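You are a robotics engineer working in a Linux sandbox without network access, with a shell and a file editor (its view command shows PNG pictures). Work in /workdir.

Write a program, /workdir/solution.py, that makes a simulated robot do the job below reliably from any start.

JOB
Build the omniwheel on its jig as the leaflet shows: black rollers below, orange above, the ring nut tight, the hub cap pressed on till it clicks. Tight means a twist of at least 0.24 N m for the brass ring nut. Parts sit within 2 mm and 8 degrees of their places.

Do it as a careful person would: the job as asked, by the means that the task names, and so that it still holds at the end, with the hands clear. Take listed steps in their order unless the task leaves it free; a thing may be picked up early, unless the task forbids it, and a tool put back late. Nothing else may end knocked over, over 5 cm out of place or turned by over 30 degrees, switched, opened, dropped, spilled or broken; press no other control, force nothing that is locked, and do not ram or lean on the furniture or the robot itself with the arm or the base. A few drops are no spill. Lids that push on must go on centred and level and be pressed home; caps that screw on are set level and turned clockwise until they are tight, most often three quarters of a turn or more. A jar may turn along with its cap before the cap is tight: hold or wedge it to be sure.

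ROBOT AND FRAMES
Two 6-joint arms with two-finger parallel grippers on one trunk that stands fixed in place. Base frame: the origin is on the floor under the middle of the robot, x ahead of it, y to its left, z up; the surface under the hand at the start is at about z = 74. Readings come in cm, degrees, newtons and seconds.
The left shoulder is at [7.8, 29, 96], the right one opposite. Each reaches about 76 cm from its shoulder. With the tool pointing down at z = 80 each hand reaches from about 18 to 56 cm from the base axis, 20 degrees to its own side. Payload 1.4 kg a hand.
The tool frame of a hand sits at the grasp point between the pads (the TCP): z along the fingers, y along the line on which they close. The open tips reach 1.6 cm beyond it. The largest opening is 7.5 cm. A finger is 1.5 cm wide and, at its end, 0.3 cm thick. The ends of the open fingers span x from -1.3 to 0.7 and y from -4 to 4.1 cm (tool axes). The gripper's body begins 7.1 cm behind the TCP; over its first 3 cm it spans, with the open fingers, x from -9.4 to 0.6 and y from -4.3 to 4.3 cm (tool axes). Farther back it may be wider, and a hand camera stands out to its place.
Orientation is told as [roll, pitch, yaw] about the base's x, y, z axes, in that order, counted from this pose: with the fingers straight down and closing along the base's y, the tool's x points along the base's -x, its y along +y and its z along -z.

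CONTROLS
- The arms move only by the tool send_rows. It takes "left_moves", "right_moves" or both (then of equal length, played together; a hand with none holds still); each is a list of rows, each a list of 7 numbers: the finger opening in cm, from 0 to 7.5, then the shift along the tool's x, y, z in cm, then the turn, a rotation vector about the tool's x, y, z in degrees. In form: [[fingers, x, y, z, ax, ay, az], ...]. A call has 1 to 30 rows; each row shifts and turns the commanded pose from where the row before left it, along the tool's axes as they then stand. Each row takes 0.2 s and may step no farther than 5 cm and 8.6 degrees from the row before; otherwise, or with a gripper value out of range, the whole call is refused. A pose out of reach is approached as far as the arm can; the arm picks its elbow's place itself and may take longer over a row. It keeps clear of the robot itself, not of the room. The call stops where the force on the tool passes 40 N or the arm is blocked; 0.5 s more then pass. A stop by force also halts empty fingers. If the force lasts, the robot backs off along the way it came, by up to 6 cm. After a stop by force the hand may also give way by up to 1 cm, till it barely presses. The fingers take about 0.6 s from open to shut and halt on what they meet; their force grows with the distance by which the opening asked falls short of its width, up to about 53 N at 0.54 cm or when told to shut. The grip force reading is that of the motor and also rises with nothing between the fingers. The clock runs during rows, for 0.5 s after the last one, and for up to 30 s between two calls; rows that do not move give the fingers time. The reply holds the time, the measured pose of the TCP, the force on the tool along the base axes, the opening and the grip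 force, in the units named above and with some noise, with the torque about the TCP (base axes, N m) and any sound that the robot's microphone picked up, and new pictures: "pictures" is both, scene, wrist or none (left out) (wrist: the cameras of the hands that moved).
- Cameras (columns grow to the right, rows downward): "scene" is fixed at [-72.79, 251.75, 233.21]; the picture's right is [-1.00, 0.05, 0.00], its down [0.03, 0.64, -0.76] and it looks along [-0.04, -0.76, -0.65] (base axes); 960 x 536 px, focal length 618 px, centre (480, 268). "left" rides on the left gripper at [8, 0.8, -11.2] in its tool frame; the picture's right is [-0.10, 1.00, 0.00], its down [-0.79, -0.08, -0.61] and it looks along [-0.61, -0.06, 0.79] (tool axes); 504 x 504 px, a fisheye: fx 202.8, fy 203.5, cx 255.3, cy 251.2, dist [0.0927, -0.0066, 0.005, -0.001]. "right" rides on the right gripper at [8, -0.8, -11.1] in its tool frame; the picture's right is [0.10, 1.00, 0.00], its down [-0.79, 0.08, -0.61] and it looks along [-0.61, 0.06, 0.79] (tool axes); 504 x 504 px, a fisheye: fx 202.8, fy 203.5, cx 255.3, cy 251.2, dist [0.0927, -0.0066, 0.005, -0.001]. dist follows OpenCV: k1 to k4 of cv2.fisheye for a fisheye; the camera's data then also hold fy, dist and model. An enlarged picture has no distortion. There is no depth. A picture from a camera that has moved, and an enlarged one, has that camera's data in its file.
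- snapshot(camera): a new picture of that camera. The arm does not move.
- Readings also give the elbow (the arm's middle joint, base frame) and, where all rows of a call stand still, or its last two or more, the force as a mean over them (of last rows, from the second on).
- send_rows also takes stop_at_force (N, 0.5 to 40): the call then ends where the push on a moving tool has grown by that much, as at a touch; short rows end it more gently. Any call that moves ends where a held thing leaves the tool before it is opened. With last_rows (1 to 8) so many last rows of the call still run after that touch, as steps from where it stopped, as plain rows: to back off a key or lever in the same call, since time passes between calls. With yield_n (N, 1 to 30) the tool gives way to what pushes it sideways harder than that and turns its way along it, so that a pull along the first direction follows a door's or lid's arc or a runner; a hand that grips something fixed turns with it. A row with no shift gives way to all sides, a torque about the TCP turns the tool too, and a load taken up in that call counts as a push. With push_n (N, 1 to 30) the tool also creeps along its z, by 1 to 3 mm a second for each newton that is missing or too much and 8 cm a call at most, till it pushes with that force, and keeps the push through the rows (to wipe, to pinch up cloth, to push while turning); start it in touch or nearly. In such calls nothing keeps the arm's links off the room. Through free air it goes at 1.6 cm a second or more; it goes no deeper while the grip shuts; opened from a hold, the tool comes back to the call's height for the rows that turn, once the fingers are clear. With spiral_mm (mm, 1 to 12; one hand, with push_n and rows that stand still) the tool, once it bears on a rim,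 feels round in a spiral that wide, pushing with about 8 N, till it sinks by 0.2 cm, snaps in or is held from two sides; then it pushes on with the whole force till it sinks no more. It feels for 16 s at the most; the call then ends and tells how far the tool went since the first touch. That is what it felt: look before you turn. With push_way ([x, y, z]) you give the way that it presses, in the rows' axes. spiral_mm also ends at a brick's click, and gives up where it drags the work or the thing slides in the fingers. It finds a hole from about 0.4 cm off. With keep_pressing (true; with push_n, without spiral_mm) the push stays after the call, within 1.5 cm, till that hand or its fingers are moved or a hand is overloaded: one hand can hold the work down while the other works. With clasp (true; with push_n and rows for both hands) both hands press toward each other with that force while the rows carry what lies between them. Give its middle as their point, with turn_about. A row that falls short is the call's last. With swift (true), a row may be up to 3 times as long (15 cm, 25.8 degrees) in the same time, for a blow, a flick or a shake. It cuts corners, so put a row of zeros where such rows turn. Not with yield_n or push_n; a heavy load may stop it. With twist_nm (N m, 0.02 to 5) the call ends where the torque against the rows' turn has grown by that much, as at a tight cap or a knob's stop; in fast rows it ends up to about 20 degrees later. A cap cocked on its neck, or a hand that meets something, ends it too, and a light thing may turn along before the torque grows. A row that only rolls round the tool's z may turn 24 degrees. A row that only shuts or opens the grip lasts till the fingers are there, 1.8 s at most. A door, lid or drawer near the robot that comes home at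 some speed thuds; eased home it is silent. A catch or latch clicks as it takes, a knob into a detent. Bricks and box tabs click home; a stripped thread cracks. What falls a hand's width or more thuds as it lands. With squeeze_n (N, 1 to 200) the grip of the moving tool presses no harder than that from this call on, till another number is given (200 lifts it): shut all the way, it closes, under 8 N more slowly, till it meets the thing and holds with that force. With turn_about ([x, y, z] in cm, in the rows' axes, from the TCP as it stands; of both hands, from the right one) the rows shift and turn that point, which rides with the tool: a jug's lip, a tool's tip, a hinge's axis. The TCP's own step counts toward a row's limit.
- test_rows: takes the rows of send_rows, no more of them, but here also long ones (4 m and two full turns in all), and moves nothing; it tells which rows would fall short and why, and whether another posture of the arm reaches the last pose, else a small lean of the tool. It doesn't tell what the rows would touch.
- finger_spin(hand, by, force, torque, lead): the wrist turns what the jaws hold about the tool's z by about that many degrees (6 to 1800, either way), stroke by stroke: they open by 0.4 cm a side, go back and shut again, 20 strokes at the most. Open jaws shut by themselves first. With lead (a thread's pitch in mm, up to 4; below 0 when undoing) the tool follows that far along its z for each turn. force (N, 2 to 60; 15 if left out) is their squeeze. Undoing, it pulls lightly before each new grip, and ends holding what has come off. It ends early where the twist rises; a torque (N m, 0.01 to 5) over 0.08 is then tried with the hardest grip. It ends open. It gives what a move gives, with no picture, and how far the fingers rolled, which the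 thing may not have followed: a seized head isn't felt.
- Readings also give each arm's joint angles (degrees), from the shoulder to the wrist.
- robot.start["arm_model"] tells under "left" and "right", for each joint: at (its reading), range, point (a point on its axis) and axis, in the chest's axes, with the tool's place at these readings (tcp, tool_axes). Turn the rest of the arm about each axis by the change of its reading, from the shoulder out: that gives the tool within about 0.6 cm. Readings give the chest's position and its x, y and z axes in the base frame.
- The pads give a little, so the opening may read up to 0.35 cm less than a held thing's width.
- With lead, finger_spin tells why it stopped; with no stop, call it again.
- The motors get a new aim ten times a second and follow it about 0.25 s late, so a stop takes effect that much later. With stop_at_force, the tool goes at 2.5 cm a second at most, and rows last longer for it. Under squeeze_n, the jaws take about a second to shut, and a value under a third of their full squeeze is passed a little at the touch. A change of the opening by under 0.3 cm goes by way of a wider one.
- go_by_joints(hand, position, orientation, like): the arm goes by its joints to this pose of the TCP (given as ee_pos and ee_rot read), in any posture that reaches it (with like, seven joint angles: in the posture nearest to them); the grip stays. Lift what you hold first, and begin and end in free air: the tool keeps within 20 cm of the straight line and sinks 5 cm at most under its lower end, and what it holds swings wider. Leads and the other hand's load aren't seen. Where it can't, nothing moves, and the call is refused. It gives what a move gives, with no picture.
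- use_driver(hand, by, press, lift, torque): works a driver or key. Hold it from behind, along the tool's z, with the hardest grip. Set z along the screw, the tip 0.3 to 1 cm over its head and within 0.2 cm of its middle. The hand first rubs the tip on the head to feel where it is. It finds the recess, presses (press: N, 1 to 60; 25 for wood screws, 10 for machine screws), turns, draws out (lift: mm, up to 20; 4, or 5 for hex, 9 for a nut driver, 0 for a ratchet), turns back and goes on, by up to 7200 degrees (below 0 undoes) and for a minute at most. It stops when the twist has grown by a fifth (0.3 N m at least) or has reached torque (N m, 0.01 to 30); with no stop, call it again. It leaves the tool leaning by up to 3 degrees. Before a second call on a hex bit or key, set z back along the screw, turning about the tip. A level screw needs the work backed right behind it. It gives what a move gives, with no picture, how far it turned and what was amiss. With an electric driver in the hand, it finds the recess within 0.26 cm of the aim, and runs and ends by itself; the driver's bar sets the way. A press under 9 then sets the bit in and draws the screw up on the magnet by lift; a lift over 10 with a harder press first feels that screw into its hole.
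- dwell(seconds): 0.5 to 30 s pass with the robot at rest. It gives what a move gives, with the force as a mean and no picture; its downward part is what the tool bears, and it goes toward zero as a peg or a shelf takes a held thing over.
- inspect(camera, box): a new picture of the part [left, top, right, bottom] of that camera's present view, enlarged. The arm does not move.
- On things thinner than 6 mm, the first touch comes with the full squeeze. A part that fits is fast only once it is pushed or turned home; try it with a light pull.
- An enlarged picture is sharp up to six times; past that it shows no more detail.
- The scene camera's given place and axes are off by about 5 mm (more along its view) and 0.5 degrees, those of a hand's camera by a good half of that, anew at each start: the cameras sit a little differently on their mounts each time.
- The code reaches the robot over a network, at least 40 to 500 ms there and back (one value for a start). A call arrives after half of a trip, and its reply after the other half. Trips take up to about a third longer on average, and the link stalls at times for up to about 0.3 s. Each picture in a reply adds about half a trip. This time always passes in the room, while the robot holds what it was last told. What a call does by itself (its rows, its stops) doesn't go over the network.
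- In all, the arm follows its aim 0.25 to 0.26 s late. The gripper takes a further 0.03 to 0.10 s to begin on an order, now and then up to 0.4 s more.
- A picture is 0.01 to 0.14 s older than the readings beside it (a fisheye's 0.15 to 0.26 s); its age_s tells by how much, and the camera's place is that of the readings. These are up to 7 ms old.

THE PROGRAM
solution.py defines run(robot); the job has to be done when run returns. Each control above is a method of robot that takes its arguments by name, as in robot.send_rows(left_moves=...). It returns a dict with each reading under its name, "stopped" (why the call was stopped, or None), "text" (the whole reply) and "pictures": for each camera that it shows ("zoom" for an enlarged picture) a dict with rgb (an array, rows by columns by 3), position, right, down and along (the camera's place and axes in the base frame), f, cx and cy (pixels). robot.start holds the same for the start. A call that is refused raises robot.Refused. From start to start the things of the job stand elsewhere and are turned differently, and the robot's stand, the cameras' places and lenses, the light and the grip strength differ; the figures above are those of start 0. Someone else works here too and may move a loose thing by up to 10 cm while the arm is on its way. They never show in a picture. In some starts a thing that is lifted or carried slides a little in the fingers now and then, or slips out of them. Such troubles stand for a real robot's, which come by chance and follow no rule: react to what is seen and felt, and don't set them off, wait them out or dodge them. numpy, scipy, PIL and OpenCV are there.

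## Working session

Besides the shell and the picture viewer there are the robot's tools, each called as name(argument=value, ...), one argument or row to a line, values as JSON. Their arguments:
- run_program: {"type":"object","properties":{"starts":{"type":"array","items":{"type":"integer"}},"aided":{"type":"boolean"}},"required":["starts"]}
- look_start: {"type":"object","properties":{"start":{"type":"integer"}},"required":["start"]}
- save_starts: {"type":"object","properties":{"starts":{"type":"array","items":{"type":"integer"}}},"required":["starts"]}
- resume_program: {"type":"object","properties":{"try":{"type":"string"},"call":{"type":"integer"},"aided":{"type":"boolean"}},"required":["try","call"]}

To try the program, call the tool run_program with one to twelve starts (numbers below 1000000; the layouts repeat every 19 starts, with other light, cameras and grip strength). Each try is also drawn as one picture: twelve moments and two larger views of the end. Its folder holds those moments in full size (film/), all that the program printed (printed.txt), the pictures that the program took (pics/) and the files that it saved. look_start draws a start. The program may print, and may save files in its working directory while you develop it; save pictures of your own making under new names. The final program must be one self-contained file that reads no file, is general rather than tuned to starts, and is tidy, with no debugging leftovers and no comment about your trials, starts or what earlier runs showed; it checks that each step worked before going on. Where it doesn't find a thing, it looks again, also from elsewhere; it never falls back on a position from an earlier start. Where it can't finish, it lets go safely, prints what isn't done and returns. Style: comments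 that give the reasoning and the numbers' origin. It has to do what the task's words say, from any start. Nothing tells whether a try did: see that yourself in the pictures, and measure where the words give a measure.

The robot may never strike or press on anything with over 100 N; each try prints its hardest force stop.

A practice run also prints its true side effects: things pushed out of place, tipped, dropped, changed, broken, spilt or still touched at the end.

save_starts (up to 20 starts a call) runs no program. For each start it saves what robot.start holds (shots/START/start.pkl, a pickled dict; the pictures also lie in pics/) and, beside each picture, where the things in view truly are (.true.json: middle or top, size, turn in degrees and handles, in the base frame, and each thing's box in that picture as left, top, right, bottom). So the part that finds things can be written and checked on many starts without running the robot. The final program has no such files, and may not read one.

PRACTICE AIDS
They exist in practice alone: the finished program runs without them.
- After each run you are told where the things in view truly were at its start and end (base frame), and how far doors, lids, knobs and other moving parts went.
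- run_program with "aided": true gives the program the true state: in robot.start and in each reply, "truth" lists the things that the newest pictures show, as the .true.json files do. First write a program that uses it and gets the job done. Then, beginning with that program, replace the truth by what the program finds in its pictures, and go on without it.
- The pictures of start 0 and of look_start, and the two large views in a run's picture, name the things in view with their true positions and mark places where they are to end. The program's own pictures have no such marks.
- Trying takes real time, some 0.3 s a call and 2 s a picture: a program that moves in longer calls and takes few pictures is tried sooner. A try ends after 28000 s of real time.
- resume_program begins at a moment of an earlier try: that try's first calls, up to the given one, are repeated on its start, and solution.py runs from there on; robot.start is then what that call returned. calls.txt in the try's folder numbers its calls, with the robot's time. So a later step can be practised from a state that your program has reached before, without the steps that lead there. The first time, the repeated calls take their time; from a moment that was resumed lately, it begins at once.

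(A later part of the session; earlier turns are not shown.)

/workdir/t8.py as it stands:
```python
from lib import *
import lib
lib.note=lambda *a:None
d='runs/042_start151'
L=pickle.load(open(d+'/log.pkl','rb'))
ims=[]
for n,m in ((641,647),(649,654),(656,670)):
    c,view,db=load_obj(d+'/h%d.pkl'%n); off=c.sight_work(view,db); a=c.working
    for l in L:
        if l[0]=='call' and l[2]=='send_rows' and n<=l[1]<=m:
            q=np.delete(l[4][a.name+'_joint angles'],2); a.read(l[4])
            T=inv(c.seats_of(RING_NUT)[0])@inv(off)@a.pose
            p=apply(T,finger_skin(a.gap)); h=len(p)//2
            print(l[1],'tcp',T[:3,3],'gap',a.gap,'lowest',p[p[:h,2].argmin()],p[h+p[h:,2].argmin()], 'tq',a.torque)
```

```bash
cd /workdir && cat src/h_plan.py && cat src/c_parts.py src/c_zhand.py src/c_zkinds.py
```

```text
# ---------------------------------------------------------------- choosing the arm, the grip and the place

# Choices are ranked by cost: about 1 for a slight drawback, 4 for a margin that is only just enough.
HOVER = 2.6             # height from which the hand takes its last look before it grips
LET_GO = 0.6            # the fingers open by this much to let go in a narrow place
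ANY_COST = 98
DROP_COST = 8           # for each cm that a part is left to fall


# tool: its pose. drop: how far over that pose the fingers must let go. seat, pose: the number and pose of the chosen seat.
Pick = namedtuple("Pick", "arm grip tool opening")
Place = namedtuple("Place", "tool drop seat pose")
# Where a part may go: its poses there and their costs, the height from which it is lowered, and the range of drops.
Target = namedtuple("Target", "seats costs approach drops")


def posture_costs(arm, tools, approach):
    """Infinite out of reach or against the robot. Postures near a joint's end, or with the wrist far round, are less exact."""
    joints, gap = arm.joints_for(tools), arm.beam_gap(tools)
    room = np.minimum(arm.room(joints), arm.room(arm.joints_for(raised(tools, approach)))).min(-1)
    costs = (np.maximum(14 - room, 0) / 7) ** 2 + ((joints[..., 4] - 90) / 30) ** 2 + (joints[..., 5] / 75) ** 2
    return np.where((room > 0.5) & (gap > 0), costs + np.maximum(2.5 - gap, 0) ** 2, np.inf)


def crowding(gap, least, ample):
    """The cost of a clearance."""
    return np.inf if gap < least else 4 * (max(ample - gap, 0) / (ample - least)) ** 2


def palm_cost(cell, tool, bodies, table=TABLE_Z):
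    """The cost of the hand's bulk at this pose. The clutter's heights are upper bounds, so they weigh heavily but don't forbid."""
    points = apply(tool, np.r_[PALM_SKIN, finger_skin(4)[::3]])
    overlap = (cell.clutter[grid_cells(points)] + TABLE_Z - points[:, 2]).max()
    palm = points[:len(PALM_SKIN)]
    return crowding(min(clearance(palm, bodies).min(), palm[:, 2].min() - table + 0.2), 0.4, 1.4) + 12 * np.sqrt(max(overlap, 0))


def pick_cost(cell, thing, grip, tool):
    """What it costs to bring the open fingers down round the thing, and their opening for that."""
    others, table = cell.bodies(thing), thing.table_height
    cost = palm_cost(cell, tool, cell.bodies(), table)
    cost += crowding(clearance(apply(tool, finger_skin(grip.width)), others).min(), 0.04, 0.2)
    choices = [(np.inf, None)]
    for margin, penalty in ((1.5, 0), (1.0, 0.7), (0.6, 2)) if cost < np.inf else ():
        opening = min(grip.width + margin, WIDEST)
        points = apply(tool, finger_skin(opening)) + np.outer([0, 0.7, 1.5], [0, 0, 1])[:, None]
        penalty += crowding(clearance(points, [thing.body]).min(), 0.03, 0.3) + crowding(points[..., 2].min() - table, 0.05, 0.24)
        gap = clearance(points, others).min()       # the neighbours' places are known to about 2 mm
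        choices.append((cost + penalty + crowding(gap, 0.04, 0.5) + 4 * crowding(gap, 0.04, 0.28), opening))
    return min(choices, key=lambda choice: choice[0])


def place_cost(cell, thing, grip, tool, drops, budget):
    """What it costs to let go at this tool pose, and how far above it the fingers have to stay to clear the work."""
    others = cell.bodies(thing)
    points = apply(tool, np.r_[finger_skin(grip.width), finger_skin(grip.width + LET_GO)])
    drop = max(TABLE_Z + 0.15 - points[:, 2].min(), TABLE_Z + 0.35 - apply(tool, PALM_SKIN)[:, 2].min(), drops[0])
    while drop <= min(drops[1], drops[0] + budget / DROP_COST):
        gaps = clearance(points + [0, 0, drop], others)
        if gaps.min() > 0.08:
            return DROP_COST * (drop - drops[0]) + palm_cost(cell, raised(tool, drop), others), drop
        points, drop = points[gaps < 0.25], drop + 0.1 - gaps.min()
    return np.inf, None


def cheapest(rough_costs, further_cost, limit):
    """Goes through the candidates by their rough cost, and works out the rest only while they may still win."""
    best = (limit, None, None)
    for index in np.argsort(rough_costs):
        budget = best[0] - rough_costs[index]
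        if budget <= 0:
            break
        cost, detail = further_cost(index, budget)
        if cost < budget:
            best = (rough_costs[index] + cost, index, detail)
    return best


def best_place(cell, arm, thing, grip, target, limit):
    """The cost and the way of setting the thing on the target with this grip; no way if all cost more than the limit."""
    tools = np.asarray(target.seats)[:, None] @ thing.kind.turns @ grip.tool
    rough = (posture_costs(arm, tools, target.approach) + np.reshape(target.costs, (-1, 1))).ravel()
    tools = tools.reshape(-1, 4, 4)
    cost, index, drop = cheapest(rough, lambda index, budget: place_cost(cell, thing, grip, tools[index], target.drops, budget), limit)
    if index is None:
        return cost, None
    seat = index // len(thing.kind.turns)
    return cost, Place(tools[index], drop, seat, target.seats[seat])


def make_plan(cell, thing, target, limit):
    """The cheapest pick and place, under the limit, that bring the thing to the target in one grip; or None."""
    best = None
    for arm in sorted(cell.arms, key=lambda arm: norm(thing.middle - arm.base)):
        for grip in thing.kind.grips:
            tools = thing.pose @ thing.kind.turns @ grip.tool
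            failures = sum((tried is grip) + (tried.width == grip.width) for tried in thing.tried_grips)
            rough = posture_costs(arm, tools, HOVER) + grip.cost + 1.5 * failures + (arm is not cell.working)
            picking, index, opening = cheapest(rough, lambda index, _: pick_cost(cell, thing, grip, tools[index]), limit)
            if index is not None:
                placing, place = best_place(cell, arm, thing, grip, target, limit - picking)
                if place:
                    best, limit = (Pick(arm, grip, tools[index], opening), place), picking + placing
    return best


def in_the_way(cell, thing, target):
    """The loose part that keeps the hand from this thing, if there is one."""
    loose = [other for other in cell.loose() if other is not thing]
    bare = copy(cell)
    bare.things = [other for other in cell.things if other not in loose]
    plan = make_plan(bare, thing, target, ANY_COST)
    if plan and loose:
        points = apply(plan[0].tool, np.r_[PALM_SKIN, finger_skin(plan[0].opening)])
        nearest = min(loose, key=lambda other: clearance(points, [other.body]).min())
        if clearance(points, [nearest.body]).min() < 0.5:
            return nearest
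    return None


def reach_over(cell, thing):
    """The arm and the tool's pose that lay the shut fingers on top of the thing, and how far beyond its middle they get.
    With the hand on its side the camera is clear of the table, so the fingers can lie almost flat."""
    tips = FINGER_SOLID.skin(np.arange(-2, TIP + 0.01, 0.2), 0.2)
    tips = np.r_[tips, tips * [1, -1, 1]]
    for beyond in (2.0, 1.5, 1.1, 0.8, 0.5, 0.2):
        choices = []
        for arm, pitch, spin in product(cell.arms, range(45, 76, 3), (-90, 90)):
            heading = heading_to(arm, thing.middle)
            tool = shift(*thing.middle) @ rz(heading) @ shift(beyond) @ tool_turn(0, pitch, spin=spin) @ shift(z=-TIP)
            heights = np.arange(3, 0, -0.05)
            clear = clearance(apply(tool, tips) + np.outer(heights, [0, 0, 1])[:, None], [thing.body]).min(1) > 0
            tool = raised(tool, heights[np.argmin(clear)])
            cost = posture_costs(arm, tool[None], 1.5)[0] + palm_cost(cell, tool, cell.bodies(), thing.table_height)
            fingers = apply(tool, finger_skin(0))
            cost += crowding(min(clearance(fingers, cell.bodies(thing)).min(), fingers[:, 2].min() - thing.table_height + 0.2), 0.2, 0.8)
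            choices.append((np.inf if clear.all() else cost, arm, tool))
        cost, arm, tool = min(choices, key=lambda choice: choice[0])
        if cost < 15:
            return arm, tool, beyond
    return None


def widest_stroke(cell, nut):
    """The arm, the grip and the first and last yaw of the longest clockwise stroke round the nut.
    The more upright the hand, the less the twist pulls the wheel sideways."""
    choices, angles = [], np.arange(0, 121, 8)
    for arm, grip in product(cell.arms, pitched_grips((0, 0, 0.9), [0], 0.62, 3.36, pitches=range(0, 50, 6))):
        heading, ends = heading_to(arm, nut.middle), []
        for sense in (1, -1):
            tools = shift(*nut.pose[:3, 3]) @ np.array([rz(heading + sense * angle) for angle in angles]) @ grip.tool
            fine = arm.room(arm.joints_for(tools)).min(1) > 3
            fine &= [palm_cost(cell, raised(tool, -THREAD), cell.bodies(nut)) < 2 for tool in tools]
            ends.append(heading + sense * angles[np.cumprod(fine).sum() - 1] * fine[0])
        choices.append((ends[0] - ends[1] + tilt_of(grip.tool), arm, grip, *ends))
    return max(choices, key=lambda choice: choice[0] * (choice[3] > choice[4]))[1:]


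# ---------------------------------------------------------------- the parts, measured in close-up pictures

# A part's frame lies in the middle of its underside, with z along the wheel's axis.
DISC_RADIUS, POCKET_FLOOR, POCKET_HALF = 4.8, 2.855, 1.2
AXLE_RADIUS, SLOT_HALF, SLOT_END, SLOT_DEPTH = 4.0, 0.3, 1.68, 0.46
BORE, PIN_RADIUS = 2.25, 0.18


def star(slots, turned=0):
    """A disc's outline: six pockets, the first along x, with or without the slots for the pins."""
    wall = [(POCKET_FLOOR, POCKET_HALF)]
    if slots:
        inner, outer = AXLE_RADIUS - SLOT_HALF, AXLE_RADIUS + SLOT_HALF
        wall += [(inner, POCKET_HALF), (inner, SLOT_END), (outer, SLOT_END), (outer, POCKET_HALF)]
    wall = np.array(wall)
    corner = np.degrees(np.arcsin(POCKET_HALF / DISC_RADIUS))
    next_wall = (wall[::-1] * [1, -1]) @ rz(60)[:2, :2].T
    sixth = np.r_[wall, polar(DISC_RADIUS, np.linspace(corner, 60 - corner, 9)), next_wall]
    return [np.vstack([sixth @ rz(turned + 60 * k)[:2, :2].T for k in range(6)]), hexagon(BORE)]


def slotted_layer(bottom, top, turned=0):
    return Prism(star(False, turned), bottom, top - SLOT_DEPTH), Prism(star(True, turned), top - SLOT_DEPTH, top)


JIG = Shape(Prism([rectangle(-5, 5, -5.5, 5.5)], 0, 0.8), Turned([(2.8, 0.8), (2.8, 2.4)]),
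            Prism([circle(2.8), hexagon(3.8)], 2.4, 3.0, rz(30)))
JIG.edges = JIG.edges[(norm(JIG.edges[:, :2]) > 2.5) | (JIG.edges[:, 2] > 2.99)]    # of the socket, only the rim is crisp
GREY = Shape(*slotted_layer(0, 1.3))
WHITE = Shape(Prism(star(False), 0, 0.85), *slotted_layer(0.85, 2.15, 30))
BLUE = Shape(Prism(star(False, 30), 0, 0.9), Prism([circle(1.9), hexagon(BORE)], 0.9, 2.5))
HUB = Shape(Prism([hexagon(3.4)], 0, 0.62), Prism([hexagon(2.2)], 0.62, 5.5), Turned([(0.77, 5.5), (0.77, 8.18), (0.65, 8.32)]))
# A roller's frame lies in its centre, with x along its axis. The steel pins mirror their surroundings, so their ends aren't looked for.
BARREL = Turned([(1 - 0.115 * z ** 2, z) for z in np.linspace(-1.07, 1.07, 12)], frame=ry(90))
ROLLER = Shape(BARREL, unseen=[Turned([(PIN_RADIUS, -1.6), (PIN_RADIUS, 1.6)], frame=ry(90))])
NUT = Shape(Turned([(1.68, 0), (1.68, 0.9)], 0.835))
CAP = Shape(Turned([(1.2, 0), (1.2, 0.6)], 0.8), Turned([(1.2, 0.6), (1.2, 1.04), (1.06, 1.2)]))
# The two roller racks beside the jig are modelled because a roller may lie on or between their ribs.
RIBS = (-4.3, -1.5, 1.5, 4.3)
RACK = Shape(Prism([rectangle(-5.55, 5.55, -7.15, 7.15)], 0, 0.4),
             Prism([rectangle(x - 0.2, x + 0.2, -6, 6) for x in RIBS], 0.4, 1.5),
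             unseen=[Prism([rectangle(x - 0.2, x + 0.2, y - 0.55, y + 0.55) for x in RIBS for y in (-5, 0, 5)], 1.5, 1.85)])


# ---------------------------------------------------------------- the hand, in its tool frame

DOWN = np.diag([-1.0, 1.0, -1.0, 1.0])      # the tool with roll, pitch and yaw at zero
TIP, WIDEST = 1.6, 7.5
# A finger with its pad at y = 0, fitted to the hand cameras' pictures: a wedge whose back slopes by 41 degrees.
FINGER_SOLID = Lofted([(-5.4, -6.52, 0.6, 0.32, 2.505), (-0.98, -2.85, 0.6, 0.069, 0.717), (TIP, -0.62, 0.6, 0, 0.277)])
# The rest follows the told sizes of the gripper and the place of its camera, with a little to spare.
FINGER_ROOT = Lofted([(-8.0, -9.4, 0.7, 0.3, 2.9), (-6.2, -9.4, 0.7, 0.3, 2.9), (-5.4, -6.5, 0.6, 0.3, 2.5)])
FINGER = Shape(FINGER_SOLID, unseen=[FINGER_ROOT])
PALM = Shape(Lofted([(-11, -9.4, 0.9, -4.5, 4.5), (-6.9, -9.4, 0.9, -4.5, 4.5)]),      # the gripper's body
             Lofted([(-27, -7.8, -1.0, -3.4, 3.4), (-11, -7.8, -1.0, -3.4, 3.4)]))     # the wrist
CAMERA_BOX = Shape(Lofted([(-15, -1, 10.2, -2.6, 2.6), (-12, 5.5, 10.5, -2.6, 2.6), (-9.8, 8, 9.7, -2.6, 2.6)]))
# Points on the hand's surface, for measuring clearances; they lie closest at the fingertips, which come nearest to things.
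FINGER_SKIN = np.r_[FINGER_SOLID.skin([TIP, 1.3, 0.9, 0.5, 0, -0.5, -1, -1.8, -2.7, -3.6, -4.5],
                                      [0.25, 0.3, 0.4, 0.5, 0.5, 0.6, 0.7, 0.9, 1, 1, 1]),
                    FINGER_ROOT.skin([-5.4, -6.2, -8], 1.2), [(-9.4, y, -4.85) for y in (0.3, 1.6, 2.9)]]
CAMERA_SKIN = CAMERA_BOX.solids[0].skin([-15, -13.5, -12, -11, -9.8], 1.8)
PALM_SKIN = np.r_[PALM.solids[0].skin([-6.9, -9, -11], 1.5), PALM.solids[1].skin(np.arange(-27, -11, 2.6), 2.3),
                  [(x, y, -6.9) for x in np.arange(-8, 0.5, 1.2) for y in (-1.2, 0, 1.2)], CAMERA_SKIN]
MIRROR = np.diag([1.0, -1.0, 1.0, 1.0])
OPEN_FINGERS = Shape(*[Lofted(FINGER_SOLID.sections, side @ shift(y=WIDEST / 2)) for side in (np.eye(4), MIRROR)])


def hand_bodies(tool, gap):
    """The parts of a hand that can stand in its own camera's view."""
    return [(FINGER, tool @ shift(y=gap / 2)), (FINGER, tool @ MIRROR @ shift(y=gap / 2)), (PALM, tool)]


def finger_skin(gap):
    one = FINGER_SKIN + [0, gap / 2, 0]
    return np.r_[one, one * [1, -1, 1]]


# ---------------------------------------------------------------- how each kind of thing is found, held and fitted

# The outline of a finger's pad, as in FINGER_SOLID.
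PAD_OUTLINE = along_path(np.array([[0.6, 0, -1], [0.6, 0, TIP], [-0.62, 0, TIP], [-2.85, 0, -1]]))[:, :3]


class Grip:
    """A way to hold a part: the tool's pose in the part's frame, and the width between the pads."""

    def __init__(self, tool, width, cost=0.0):
        self.tool, self.width, self.cost = tool, width, cost


def pitched_grips(point, yaws, depth, width, cost=0.0, pitches=(-30, -15, 0, 10, 20, 28, 35, 42, 48, 53)):
    """Grips with a level closing line and the fingertips sunk by depth below the point, evenly on both sides of it."""
    grips = []
    for pitch in pitches:
        turn = ry(-pitch) @ DOWN
        ahead, _, up = apply(turn, PAD_OUTLINE).T
        sunk = ahead[up < up.min() + depth]
        tool = shift(-(sunk.min() + sunk.max()) / 2, 0, -up.min() - depth) @ turn
        grips += [Grip(shift(*point) @ rz(yaw) @ tool, width, cost) for yaw in yaws]
    return grips


def yaws(step, span=360):
    return np.array([rz(yaw) for yaw in np.arange(0, span, step)])


class Look:
    """One way a thing may lie. spots: (height, radius of its colour, radius at which that colour has ended);
    poses: the turns to try in a close picture; floors: the heights of what it may lie on;
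    rarity: by how much this look has to fit better than the usual one to be believed."""

    def __init__(self, spots, poses, floors=(0,), rarity=0.0):
        self.spots, self.poses, self.floors, self.rarity = spots, poses, floors, rarity


class Kind:
    """turns: those that leave the part as it is. seats: its places in the frame of its holder, the part that takes it.
    mouth, entry: how far over its seat the close fit begins, and where it is clear of the work altogether.
    drops: the least and the greatest height over its seat at which it is let go. weight: in N."""

    def __init__(self, name, shape, colour, looks, count=1, turns=None, grips=(), holder=None, seats=(),
                 mouth=0.0, entry=0.0, drops=(0.0, 0.2), weight=0.1):
        self.name, self.shape, self.colour, self.looks, self.count = name, shape, colour, looks, count
        self.turns, self.grips, self.holder, self.seats = turns, grips, holder, seats
        self.mouth, self.entry, self.drops, self.weight = mouth, entry, drops, weight


# The heights and widths in this section are those of the models above.
SHAFT_TOP, STUD_TOP, SOCKET_DEPTH = 5.7, 8.32, 0.55
THREAD = 0.85           # the nut slides down the stud to this height over its seat; the rest takes six turns
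EASY_COST = 12          # a part that can't be picked and fitted for less is first laid ready in a better place
ONLY_TO_FETCH = 30      # the cost of a grip that is good for moving a part, but not for fitting it
FLOORS = (0, 0.8, 2)    # a small part may lie on the table, on the jig's plate or on a disc


def fallen_grips(pose, point, depth, width):
    """Grips for a part that lies the wrong way up. Taken at one steep pitch and set down at the opposite one, it makes a quarter turn."""
    grips = pitched_grips(point, [0, 180], depth, width, pitches=(0, 25, 38, 50))
    return [Grip(inv(pose) @ grip.tool, width, ONLY_TO_FETCH) for grip in grips]


def disc_kind(name, shape, colour, face, grips, tooth, height):
    """A disc whose seat is at this height on the hub. Pinching its nearest tooth reaches 4.6 cm farther."""
    by_tooth = pitched_grips((*polar(4.6, [tooth])[0], face), [tooth + 180], min(face - 0.25, 1), 2.57, ONLY_TO_FETCH, (35, 42, 48))
    return Kind(name, shape, colour, [Look([(face, 4.5, 5.8)], yaws(6, 60))], 1, yaws(60), grips + by_tooth,
                WHEEL_HUB, [shift(z=height)], SHAFT_TOP - height, STUD_TOP - height, weight=0.6)


def roller_kind(colour, holder, face, turned):
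    """A roller is held round its barrel or by the ends of its pins. The fingers can't enter the disc, so
    they take it by their very tips, which lets its barrel into the pocket before they open.
    Out of a tight corner it is fetched by one half of the barrel; out of a groove, by its top or askew by the pins."""
    by_pins = rz(90) @ DOWN @ shift(-0.2, 0, 0.35 - TIP)
    grips = pitched_grips((0, 0, 0), [0], 0.55, 2.0) + [Grip(by_pins, 3.2)]
    for point in ((-0.8, 0, 0), (0.8, 0, 0), (0, 0, 0.45)):
        grips += pitched_grips(point, [0], 0.55, 2.0, EASY_COST, (0, 20, 35, 48))
    grips += pitched_grips((0, 0, 0.8), [0], 0.55, 1.94, ONLY_TO_FETCH, (0, 20, 35, 48))
    grips += [Grip(rz(askew) @ by_pins @ shift(0.3), 3.2, EASY_COST) for askew in (-12, 0, 12)]
    # Beyond 60 degrees round the barrel, the lower finger would be in the table or the disc.
    turns = np.array([rz(flip) @ rx(roll) for flip in (0, 180) for roll in range(-60, 61, 6)])
    seats = [turn @ rz(turned) @ shift(AXLE_RADIUS, 0, face - SLOT_DEPTH + PIN_RADIUS) @ rz(90) for turn in yaws(60)]
    lying = Look([(1.1, 0.8, 2.2)], shift(z=1) @ yaws(12, 180), FLOORS)
    leaning_on_a_pin = Look([], shift(z=1.38) @ yaws(20) @ ry(52), rarity=0.1)
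    stuck_on_end = Look([], shift(z=1.1) @ yaws(360) @ ry(90), rarity=0.1)
    return Kind(colour + " roller", ROLLER, colour, [lying, leaning_on_a_pin, stuck_on_end], 6, turns, grips,
                holder, seats, 1.25, 1.25, (0.22, 1.0))


FIXED_JIG = Kind("jig", JIG, "dark", [Look([(0.9, 5, 7.5)], yaws(6, 180))])
FIXED_RACK = Kind("rack", RACK, "steel", [Look([(0.5, 5.5, 8.5)], yaws(4, 180))], 2)
HUB_TOPPLED = shift(3.5, 0, 1.77) @ ry(-97)
WHEEL_HUB = Kind("hub", HUB, "plain",
                 [Look([(7.6, 0.6, 2.2), (6.2, 0.6, 2.6), (0.5, 1.8, 3)], yaws(10, 60), FLOORS[:2]),
                  Look([(1.3, 4, 4.8), (1.3, 0.9, 4.8)], yaws(10) @ HUB_TOPPLED, rarity=0.05)], 1, yaws(60),
                 pitched_grips((0, 0, 5.5), [90], 1.8, 2.2) + fallen_grips(HUB_TOPPLED, (0, 0, 1.35), 0.9, 2.45)
                 + fallen_grips(HUB_TOPPLED @ rz(30), (0.5, 0, 1.4), 0.45, 2.2),
                 FIXED_JIG, [shift(z=3.0 - SOCKET_DEPTH) @ rz(30)], SOCKET_DEPTH, SOCKET_DEPTH, weight=0.8)
GREY_DISC = disc_kind("grey disc", GREY, "grey", 1.3, pitched_grips((0, 0, 1.3), [90], 0.95, 2 * POCKET_FLOOR), 30, 0.7)
WHITE_DISC = disc_kind("white disc", WHITE, "white", 2.15, pitched_grips((0, 0, 2.15), [0], 0.95, 2 * POCKET_FLOOR), 0, 2.0)
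BLUE_DISC = disc_kind("blue disc", BLUE, "blue", 0.9, pitched_grips((0, 0, 2.5), [90], 1.2, 3.5), 0, 4.18)
BLACK_ROLLER = roller_kind("black", GREY_DISC, 1.3, 0)
ORANGE_ROLLER = roller_kind("orange", WHITE_DISC, 2.15, 30)
NUT_ON_EDGE = shift(0.45, 0, 1.68) @ ry(-90)
RING_NUT = Kind("ring nut", NUT, "brass",
                [Look([(0.8, 1.6, 2.6)], yaws(360), FLOORS), Look([], yaws(15, 180) @ NUT_ON_EDGE, rarity=0.1)], 1, yaws(10),
                pitched_grips((0, 0, 0.9), [0], 0.68, 3.36) + fallen_grips(NUT_ON_EDGE, (-0.3, 0, 1.68), 0.6, 3.36),
                WHEEL_HUB, [shift(z=6.7)], 1.62, 1.62, (THREAD, THREAD), 0.4)
CAP_ON_EDGE, CAP_OVERTURNED = shift(0.6, 0, 1.2) @ ry(-90), shift(z=1.2) @ ry(180)
# The soft wrist can press the cap home only with the hand fairly upright, so steeper grips serve just to fetch it.
HUB_CAP = Kind("hub cap", CAP, "red",
               [Look([(1, 0.9, 2.2)], yaws(360), FLOORS), Look([], yaws(15) @ CAP_ON_EDGE, rarity=0.1),
                Look([], yaws(360) @ CAP_OVERTURNED)], 1, yaws(10),
               pitched_grips((0, 0, 1.2), [0], 0.85, 2.4, pitches=(-15, 0, 10, 18, 25))
               + pitched_grips((0, 0, 1.2), [0], 0.85, 2.4, ONLY_TO_FETCH)
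               + fallen_grips(CAP_ON_EDGE, (-0.4, 0, 1.2), 0.6, 2.4) + fallen_grips(CAP_OVERTURNED, (0, 0, 1.2), 0.7, 2.4),
               WHEEL_HUB, [shift(z=7.8)], 0.55, 0.55, (0.15, 0.15))     # it slides on to 0.3 cm over its seat, and is pressed from there
LEAFLET = [WHEEL_HUB, GREY_DISC, BLACK_ROLLER, WHITE_DISC, ORANGE_ROLLER, BLUE_DISC, RING_NUT, HUB_CAP]
# Large things are looked for first, since they hide and carry the small ones.
SEARCH_ORDER = [FIXED_RACK, WHITE_DISC, GREY_DISC, BLUE_DISC, WHEEL_HUB, RING_NUT, HUB_CAP, ORANGE_ROLLER, BLACK_ROLLER]
```

```bash
cd /workdir && python t8.py; cat lib.py | head -80; cat x7.py; cat res.sh; cat mk.sh
```

```text
642 tcp [-0.02 -0.46  2.24] gap 4.7 lowest [-2.38 -0.33  0.55] [ 2.58 -0.75  0.51] tq [-0.01  0.06  0.04]
643 tcp [-0.03 -0.4   2.13] gap 3.22 lowest [-1.66 -0.32  0.44] [ 1.82 -0.63  0.4 ] tq [ 0.04 -0.04 -0.02]
644 tcp [-0.43  0.22  2.  ] gap 3.21 lowest [0.32 1.66 0.31] [-1.5  -1.32  0.28] tq [ 0.02 -0.08  0.08]
645 tcp [-0.23  0.23  1.97] gap 3.21 lowest [1.39 1.18 0.26] [-1.71 -0.41  0.27] tq [ 0.09 -0.11  0.12]
646 tcp [-0.19  0.32  2.03] gap 3.21 lowest [1.43 1.28 0.32] [-1.67 -0.33  0.33] tq [ 0.06 -0.07 -0.02]
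647 tcp [-0.27  0.3   1.86] gap 4.7 lowest [2.   1.61 0.15] [-2.42 -0.68  0.17] tq [ 0.   -0.01 -0.04]
650 tcp [-0.15 -0.52  2.03] gap 4.7 lowest [-2.51 -0.38  0.34] [ 2.45 -0.82  0.3 ] tq [ 0.03 -0.02 -0.06]
651 tcp [-0.07 -0.57  1.69] gap 3.38 lowest [-1.77 -0.49 -0.  ] [ 1.87 -0.82 -0.03] tq [ 0.01 -0.02  0.  ]
652 tcp [-0.15 -0.22  1.79] gap 3.23 lowest [-1.71  0.22  0.09] [ 1.62 -0.87  0.07] tq [ 0.06 -0.06  0.1 ]
653 tcp [-0.15 -0.19  1.83] gap 3.22 lowest [-1.71  0.25  0.13] [ 1.62 -0.83  0.11] tq [ 0.05 -0.06  0.01]
654 tcp [-0.14 -0.19  1.8 ] gap 4.6 lowest [-2.35  0.47  0.1 ] [ 2.28 -1.04  0.08] tq [0.   0.04 0.04]
657 tcp [-0.   -0.65  1.75] gap 4.6 lowest [-2.33 -0.64  0.07] [ 2.54 -0.82  0.01] tq [-0.03  0.05 -0.03]
658 tcp [-0.04 -0.64  1.75] gap 4.6 lowest [-2.36 -0.64  0.08] [ 2.52 -0.81  0.01] tq [ 0.02 -0.02 -0.02]
659 tcp [ 0.03 -0.63  1.99] gap 4.6 lowest [-2.28 -0.63  0.29] [ 2.6  -0.8   0.27] tq [-0.05  0.05 -0.04]
660 tcp [-0.08 -0.65  1.83] gap 4.6 lowest [-2.4  -0.65  0.15] [ 2.48 -0.82  0.1 ] tq [ 0.    0.   -0.02]
661 tcp [ 0.05 -0.63  2.07] gap 4.6 lowest [-2.26 -0.62  0.38] [ 2.61 -0.79  0.34] tq [ 0.02 -0.03  0.04]
662 tcp [ 0.   -0.64  2.08] gap 4.6 lowest [-2.31 -0.64  0.38] [ 2.57 -0.8   0.36] tq [-0.01  0.05 -0.03]
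663 tcp [ 0.11 -0.62  2.11] gap 4.6 lowest [-2.2  -0.62  0.41] [ 2.68 -0.78  0.4 ] tq [ 0.01 -0.02 -0.04]
664 tcp [ 0.02 -0.64  1.75] gap 3.31 lowest [-1.65 -0.67  0.06] [ 1.93 -0.77  0.02] tq [ 0.03 -0.07  0.04]
665 tcp [-0.06 -0.66  1.63] gap 3.31 lowest [-1.74 -0.64 -0.06] [ 1.84 -0.85 -0.1 ] tq [ 0.04 -0.16  0.25]
666 tcp [-0.01 -0.65  1.74] gap 3.31 lowest [-1.67 -0.58  0.04] [ 1.9  -0.89  0.02] tq [ 0.   -0.05  0.34]
667 tcp [-0.   -0.67  1.72] gap 3.28 lowest [-1.66 -0.56  0.03] [ 1.88 -0.96 -0.01] tq [ 0.06 -0.08  0.41]
668 tcp [-0.05 -0.69  1.66] gap 3.28 lowest [-1.7  -0.56 -0.04] [ 1.83 -1.01 -0.07] tq [ 0.06 -0.1   0.54]
669 tcp [ 0.04 -0.64  1.77] gap 3.28 lowest [-1.61 -0.53  0.08] [ 1.93 -0.95  0.05] tq [-0.02  0.08  0.18]
670 tcp [ 0.01 -0.6   1.67] gap 4.69 lowest [-2.34 -0.37 -0.01] [ 2.59 -1.01 -0.06] tq [ 0.   -0.02 -0.02]
import glob, glob as _g, pickle, time, sys, os, json, re
for _f in sorted(_g.glob('/workdir/src/[a-y]_*.py'))+['/workdir/dev_head.py']: exec(compile(open(_f).read(),_f,'exec'))
from mont import mont
np.set_printoptions(precision=2,suppress=True,linewidth=220)
class R0: start=pickle.load(open('/workdir/shots/0/start.pkl','rb'))
def truth(layout):
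    out={}
    for f in _g.glob('/workdir/shots/%d/pics/*.true.json'%layout):
        j=json.load(open(f)); j=j if isinstance(j,list) else next(v for v in j.values() if isinstance(v,list))
        for t in j:
            if 'centre' in t: out[(t['name'],tuple(np.round(t['centre'],1)))]=t.get('yaw',0)
    for f in _g.glob('/workdir/runs/007_start%d/out.pkl'%(layout+19)):
        for c in pickle.load(open(f,'rb')):
            for t in c['truth']: out[(t['name'],tuple(np.round(t['centre'],1)))]=t.get('yaw',0)
    res=[]
    for (n,c),y in out.items():
        if not any(n==m and norm(np.array(c)-d)<.5 for m,d,_ in res): res.append((n,np.array(c),y))
    return res
def main(robot):
    _run(robot)
#!/bin/sh
cd /workdir; cat > xr.py <<E
def main(robot):
    c = resumed(robot, '$1')
    $2
    do_job(c, robot)
E
./mk.sh xr.py
#!/bin/sh
cd /workdir && cat src/[a-y]_*.py dev_head.py dev_run.py "$@" > solution.py && python -c "import solution"
```

```bash
cd /workdir && grep -n "anchor\|adrift" src/*.py; cat src/i_job.py; sed -n 630,675p runs/042_start151/calls.txt | cut -c1-220
```

```text
src/f_arm.py:100:        self.adrift = False             # whether that pose is known only roughly
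src/f_arm.py:253:            self.aim, self.adrift = self.told_pose, True
src/f_arm.py:256:    def anchor(self):
src/f_arm.py:263:            self.aim, self.adrift = pose, bool(reply["stopped"])
src/g_cell.py:176:                if arm.adrift:
src/g_cell.py:177:                    arm.anchor()
src/g_cell.py:190:            arm.anchor()


# ---------------------------------------------------------------- taking parts and setting them down

SQUEEZE = 20        # ample for parts that weigh under 1 N
SLOWLY = 0.3        # cm a row: at this speed, meeting the table or the work is a light touch
IN_HAND = np.array([0.3, 0.04, 0.3, 3, 6, 2])       # how far a held part may be off its planned pose, in tool axes
ON_THE_WORK = np.array([0.3, 0.3, 0.3, 5, 5, 5])
READY_SPOT = np.array([36, 0, TABLE_Z])             # both hands can stand upright here and turn every way


class Handler(Cell):

    def lose(self, thing, near):
        """Forgets where the thing was and looks for it round this point."""
        self.things.remove(thing)
        known = len(self.things)
        self.search_near([thing.kind], near)
        for found in self.things[known:]:
            found.tried_grips = thing.tried_grips[-1:]

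    def confirm(self, thing):
        """Looks whether the thing is still in its place, and searches round about if it isn't."""
        arm = self.nearer_arm(thing.middle)
        there = self.refine(arm, self.look(arm, thing.middle, thing.kind.shape.radius + 2, 24, screens=self.bodies(thing)), thing)
        if not there:
            self.lose(thing, thing.middle)
        return there

    def pick_up(self, thing, pick):
        """False if the last look finds the thing moved, or if the fingers don't close on it as planned."""
        arm, planned = pick.arm, thing.pose
        arm.opening = pick.opening
        self.travel(arm, raised(pick.tool, HOVER), descent=1)
        thing.tried_grips.append(pick.grip)
        if not self.refine(arm, arm.zoom((thing.middle, thing.kind.shape.radius + 1.5)), thing):
            return False
        thing.pose = most_like(thing.pose @ thing.kind.turns, planned)
        moved = difference(planned, thing.pose)
        if norm(moved[:3]) > 1.1 or norm(moved[3:]) > 10:      # more than a sighting errs, so the planned clearances are void
            return False
        tool = thing.pose @ inv(planned) @ pick.tool
        arm.settle(raised(tool, 1.7), 0.15)
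        if arm.settle(tool, 0.1, SLOWLY) > 0.3:
            return False
        arm.set_fingers(0, squeeze_n=SQUEEZE)
        if not -0.4 < arm.gap - pick.grip.width < 0.25:         # the pads give by up to 0.35 cm
            arm.set_fingers(pick.opening)
            return False
        self.held, self.in_hand, self.grip = thing, inv(pick.grip.tool), pick.grip
        arm.burden = thing.kind.weight
        if norm(thing.lean) > 6:
            # It may be wedged. Set level, if the hand has room for that, it comes away without taking anything along.
            level = nudged(thing.pose, [0, 0, 0, *-thing.lean]) @ inv(thing.pose) @ tool
            if posture_costs(arm, level[None], 1.3)[0] < np.inf and palm_cost(self, level, self.bodies()) < 5:
                tool = level
            for height in (0.3, 1.3):
                arm.glide(raised(tool, height), SLOWLY, swing=3)
        return True

    def let_go(self, arm):
        arm.set_fingers(self.grip.width + (LET_GO if self.held.kind.shape is ROLLER else 1.4))
        self.held.pose, self.held.covariance = arm.pose @ self.in_hand, np.diag(ON_THE_WORK ** 2)
        self.held, arm.burden = None, 0.0
        # Leaning fingers that rose straight up would hook the part, so they first draw back along their length.
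        arm.glide(arm.pose @ shift(z=-1.3))

    def free_spots(self, thing):
        """A few places with room all round, near the spot that suits both hands best; the more upright, the better."""
        # One grip can give a fallen part a good quarter turn.
        righted = next(look for look in thing.kind.looks if tilt_of(thing.look.poses[0]) - tilt_of(look.poses[0]) < 100)
        ways = [(rz(yaw) @ look.poses[0], 45 * (look is not righted) + 10 * (abs(yaw) > 45))
                for look in dict.fromkeys([righted, thing.look]) for yaw in (-100, -40, 0, 40, 100)]
        size = norm(apply(thing.look.poses[0], thing.kind.shape.edges[:, :3])[:, :2]).max()
        room = GRID_STEP * cv2.distanceTransform(np.uint8(self.roof(thing) < 0.1), cv2.DIST_L2, 5) + 1.5 - size
        costs = 0.25 * norm(GRID - READY_SPOT) + 1.5 * np.maximum(4 - room, 0)
        # Not in a tight spot, at the table's near edge, or where it would hinder the work on the jig.
        costs[(room < 1.2) | (GRID[..., 0] < 27 + size) | (norm(GRID - self.jig.pose[:3, 3]) < 10 + size)] = 99
        seats, seat_costs = [], []
        for _ in range(6):
            spot = GRID.reshape(-1, 3)[costs.argmin()]
            seats += [shift(*spot) @ pose for pose, _ in ways]
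            seat_costs += [costs.min() + cost for _, cost in ways]
            costs[norm(GRID - spot) < 8] = 99
        return Target(seats, seat_costs, HOVER, (0.0, 1.0))

    def set_down(self, arm, place):
        thing = self.held
        self.travel(arm, raised(place.tool, place.drop + 1.2), descent=1)
        arm.glide(raised(place.tool, place.drop - 0.1), SLOWLY)
        self.check_held(arm)
        self.let_go(arm)
        thing.pose, thing.laid_ready, thing.tried_grips = place.pose, True, []

    def put_away(self, arm):
        """Lays the held part on a free spot: level, or as it hangs if it has turned too far in the fingers for that."""
        spots = self.free_spots(self.held)
        _, place = best_place(self, arm, self.held, Grip(inv(self.in_hand), self.grip.width), spots, ANY_COST)
        if place is None:
            spot = spots.seats[0][:3, 3]
            tool = shift(*spot) @ tool_turn(heading_to(arm, spot), 20)
            place = Place(tool, self.lift_needed(arm, tool) - HEADROOM + 0.3, 0, spots.seats[0])
        self.set_down(arm, place)

    def draw_near(self, thing):
        """Presses lightly on a part that is beyond the grip's reach and draws it toward the shoulder."""
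        reach = reach_over(self, thing)
        if reach is None:
            return False
        (arm, tool, beyond), planned = reach, thing.middle
        arm.opening = 0
        self.travel(arm, raised(tool, 1.2), descent=1)
        self.refine(arm, arm.zoom((thing.middle, thing.kind.shape.radius + 1.5)), thing)
        if norm(thing.middle - planned) > 1:
            return True
        tool, inward = shift(*(thing.middle - planned)) @ tool, unit((arm.base - planned) * [1, 1, 0])
        stroke = 4 * inward
        if thing.kind.shape is ROLLER:
            # Across its axis it rolls, at half the finger's speed; the stroke ends before the tip is over its crest.
            axis = thing.pose[:3, 0]
            across = 2 * max(beyond - 0.3, 0)
            stroke = across * inward + (4 - across) * (axis @ inward) * axis
        arm.settle(raised(tool, 0.4), 0.15)
        arm.glide(tool, press=2)
        arm.glide(shift(*stroke) @ tool, stride=0.4, press=2)
        arm.glide(raised(arm.pose, 1.5))
        thing.pose, thing.covariance = shift(*stroke / 2) @ thing.pose, np.diag(ON_THE_TABLE ** 2)
        return True

    def move_aside(self, thing, depth=0):
        """Lays the thing on a free spot, or takes a step toward that. False if nothing can be done."""
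        distance = norm((thing.middle - self.nearer_arm(thing.middle).base)[:2])
        # Near the end of the reach only the fingertips get at a part, and each grip that fails pushes it farther off.
        if thing.tried_grips and distance > 60 and self.draw_near(thing):
            thing.tried_grips = []
            return True
        spots = self.free_spots(thing)
        plan = make_plan(self, thing, spots, ANY_COST)
        if plan:
            if self.pick_up(thing, plan[0]):
                self.set_down(self.working, plan[1])
            return True
        blocker = in_the_way(self, thing, spots) if depth < 2 else None
        if blocker and (not self.confirm(blocker) or self.move_aside(blocker, depth + 1)):
            return True
        return distance > 45 and self.draw_near(thing)
630 1248.7 s send_rows
631 1249.6 s send_rows
632 1251.0 s send_rows
633 1255.4 s send_rows
634 1255.7 s inspect
635 1258.8 s send_rows
636 1261.0 s send_rows
637 1267.0 s send_rows
638 1268.0 s send_rows
639 1269.4 s send_rows
640 1274.0 s send_rows
641 1274.2 s inspect
642 1277.3 s send_rows
643 1279.7 s send_rows
644 1288.1 s send_rows
645 1290.6 s send_rows
646 1291.5 s send_rows
647 1292.9 s send_rows
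648 1297.3 s send_rows
649 1297.6 s inspect
650 1300.8 s send_rows
651 1302.8 s send_rows
652 1305.2 s send_rows
653 1306.1 s send_rows
654 1307.5 s send_rows
655 1308.7 s send_rows
656 1309.0 s inspect
657 1311.5 s send_rows
658 1312.9 s send_rows
659 1314.3 s send_rows
660 1315.6 s send_rows
661 1317.1 s send_rows
662 1318.5 s send_rows
663 1319.9 s send_rows
664 1321.5 s send_rows
665 1322.8 s send_rows
666 1323.8 s send_rows
667 1324.8 s send_rows
668 1325.7 s send_rows
669 1326.7 s send_rows
670 1327.9 s send_rows
671 1332.0 s send_rows
672 1333.0 s go_by_joints
673 1333.2 s inspect
674 1335.5 s send_rows
675 1335.7 s inspect
```

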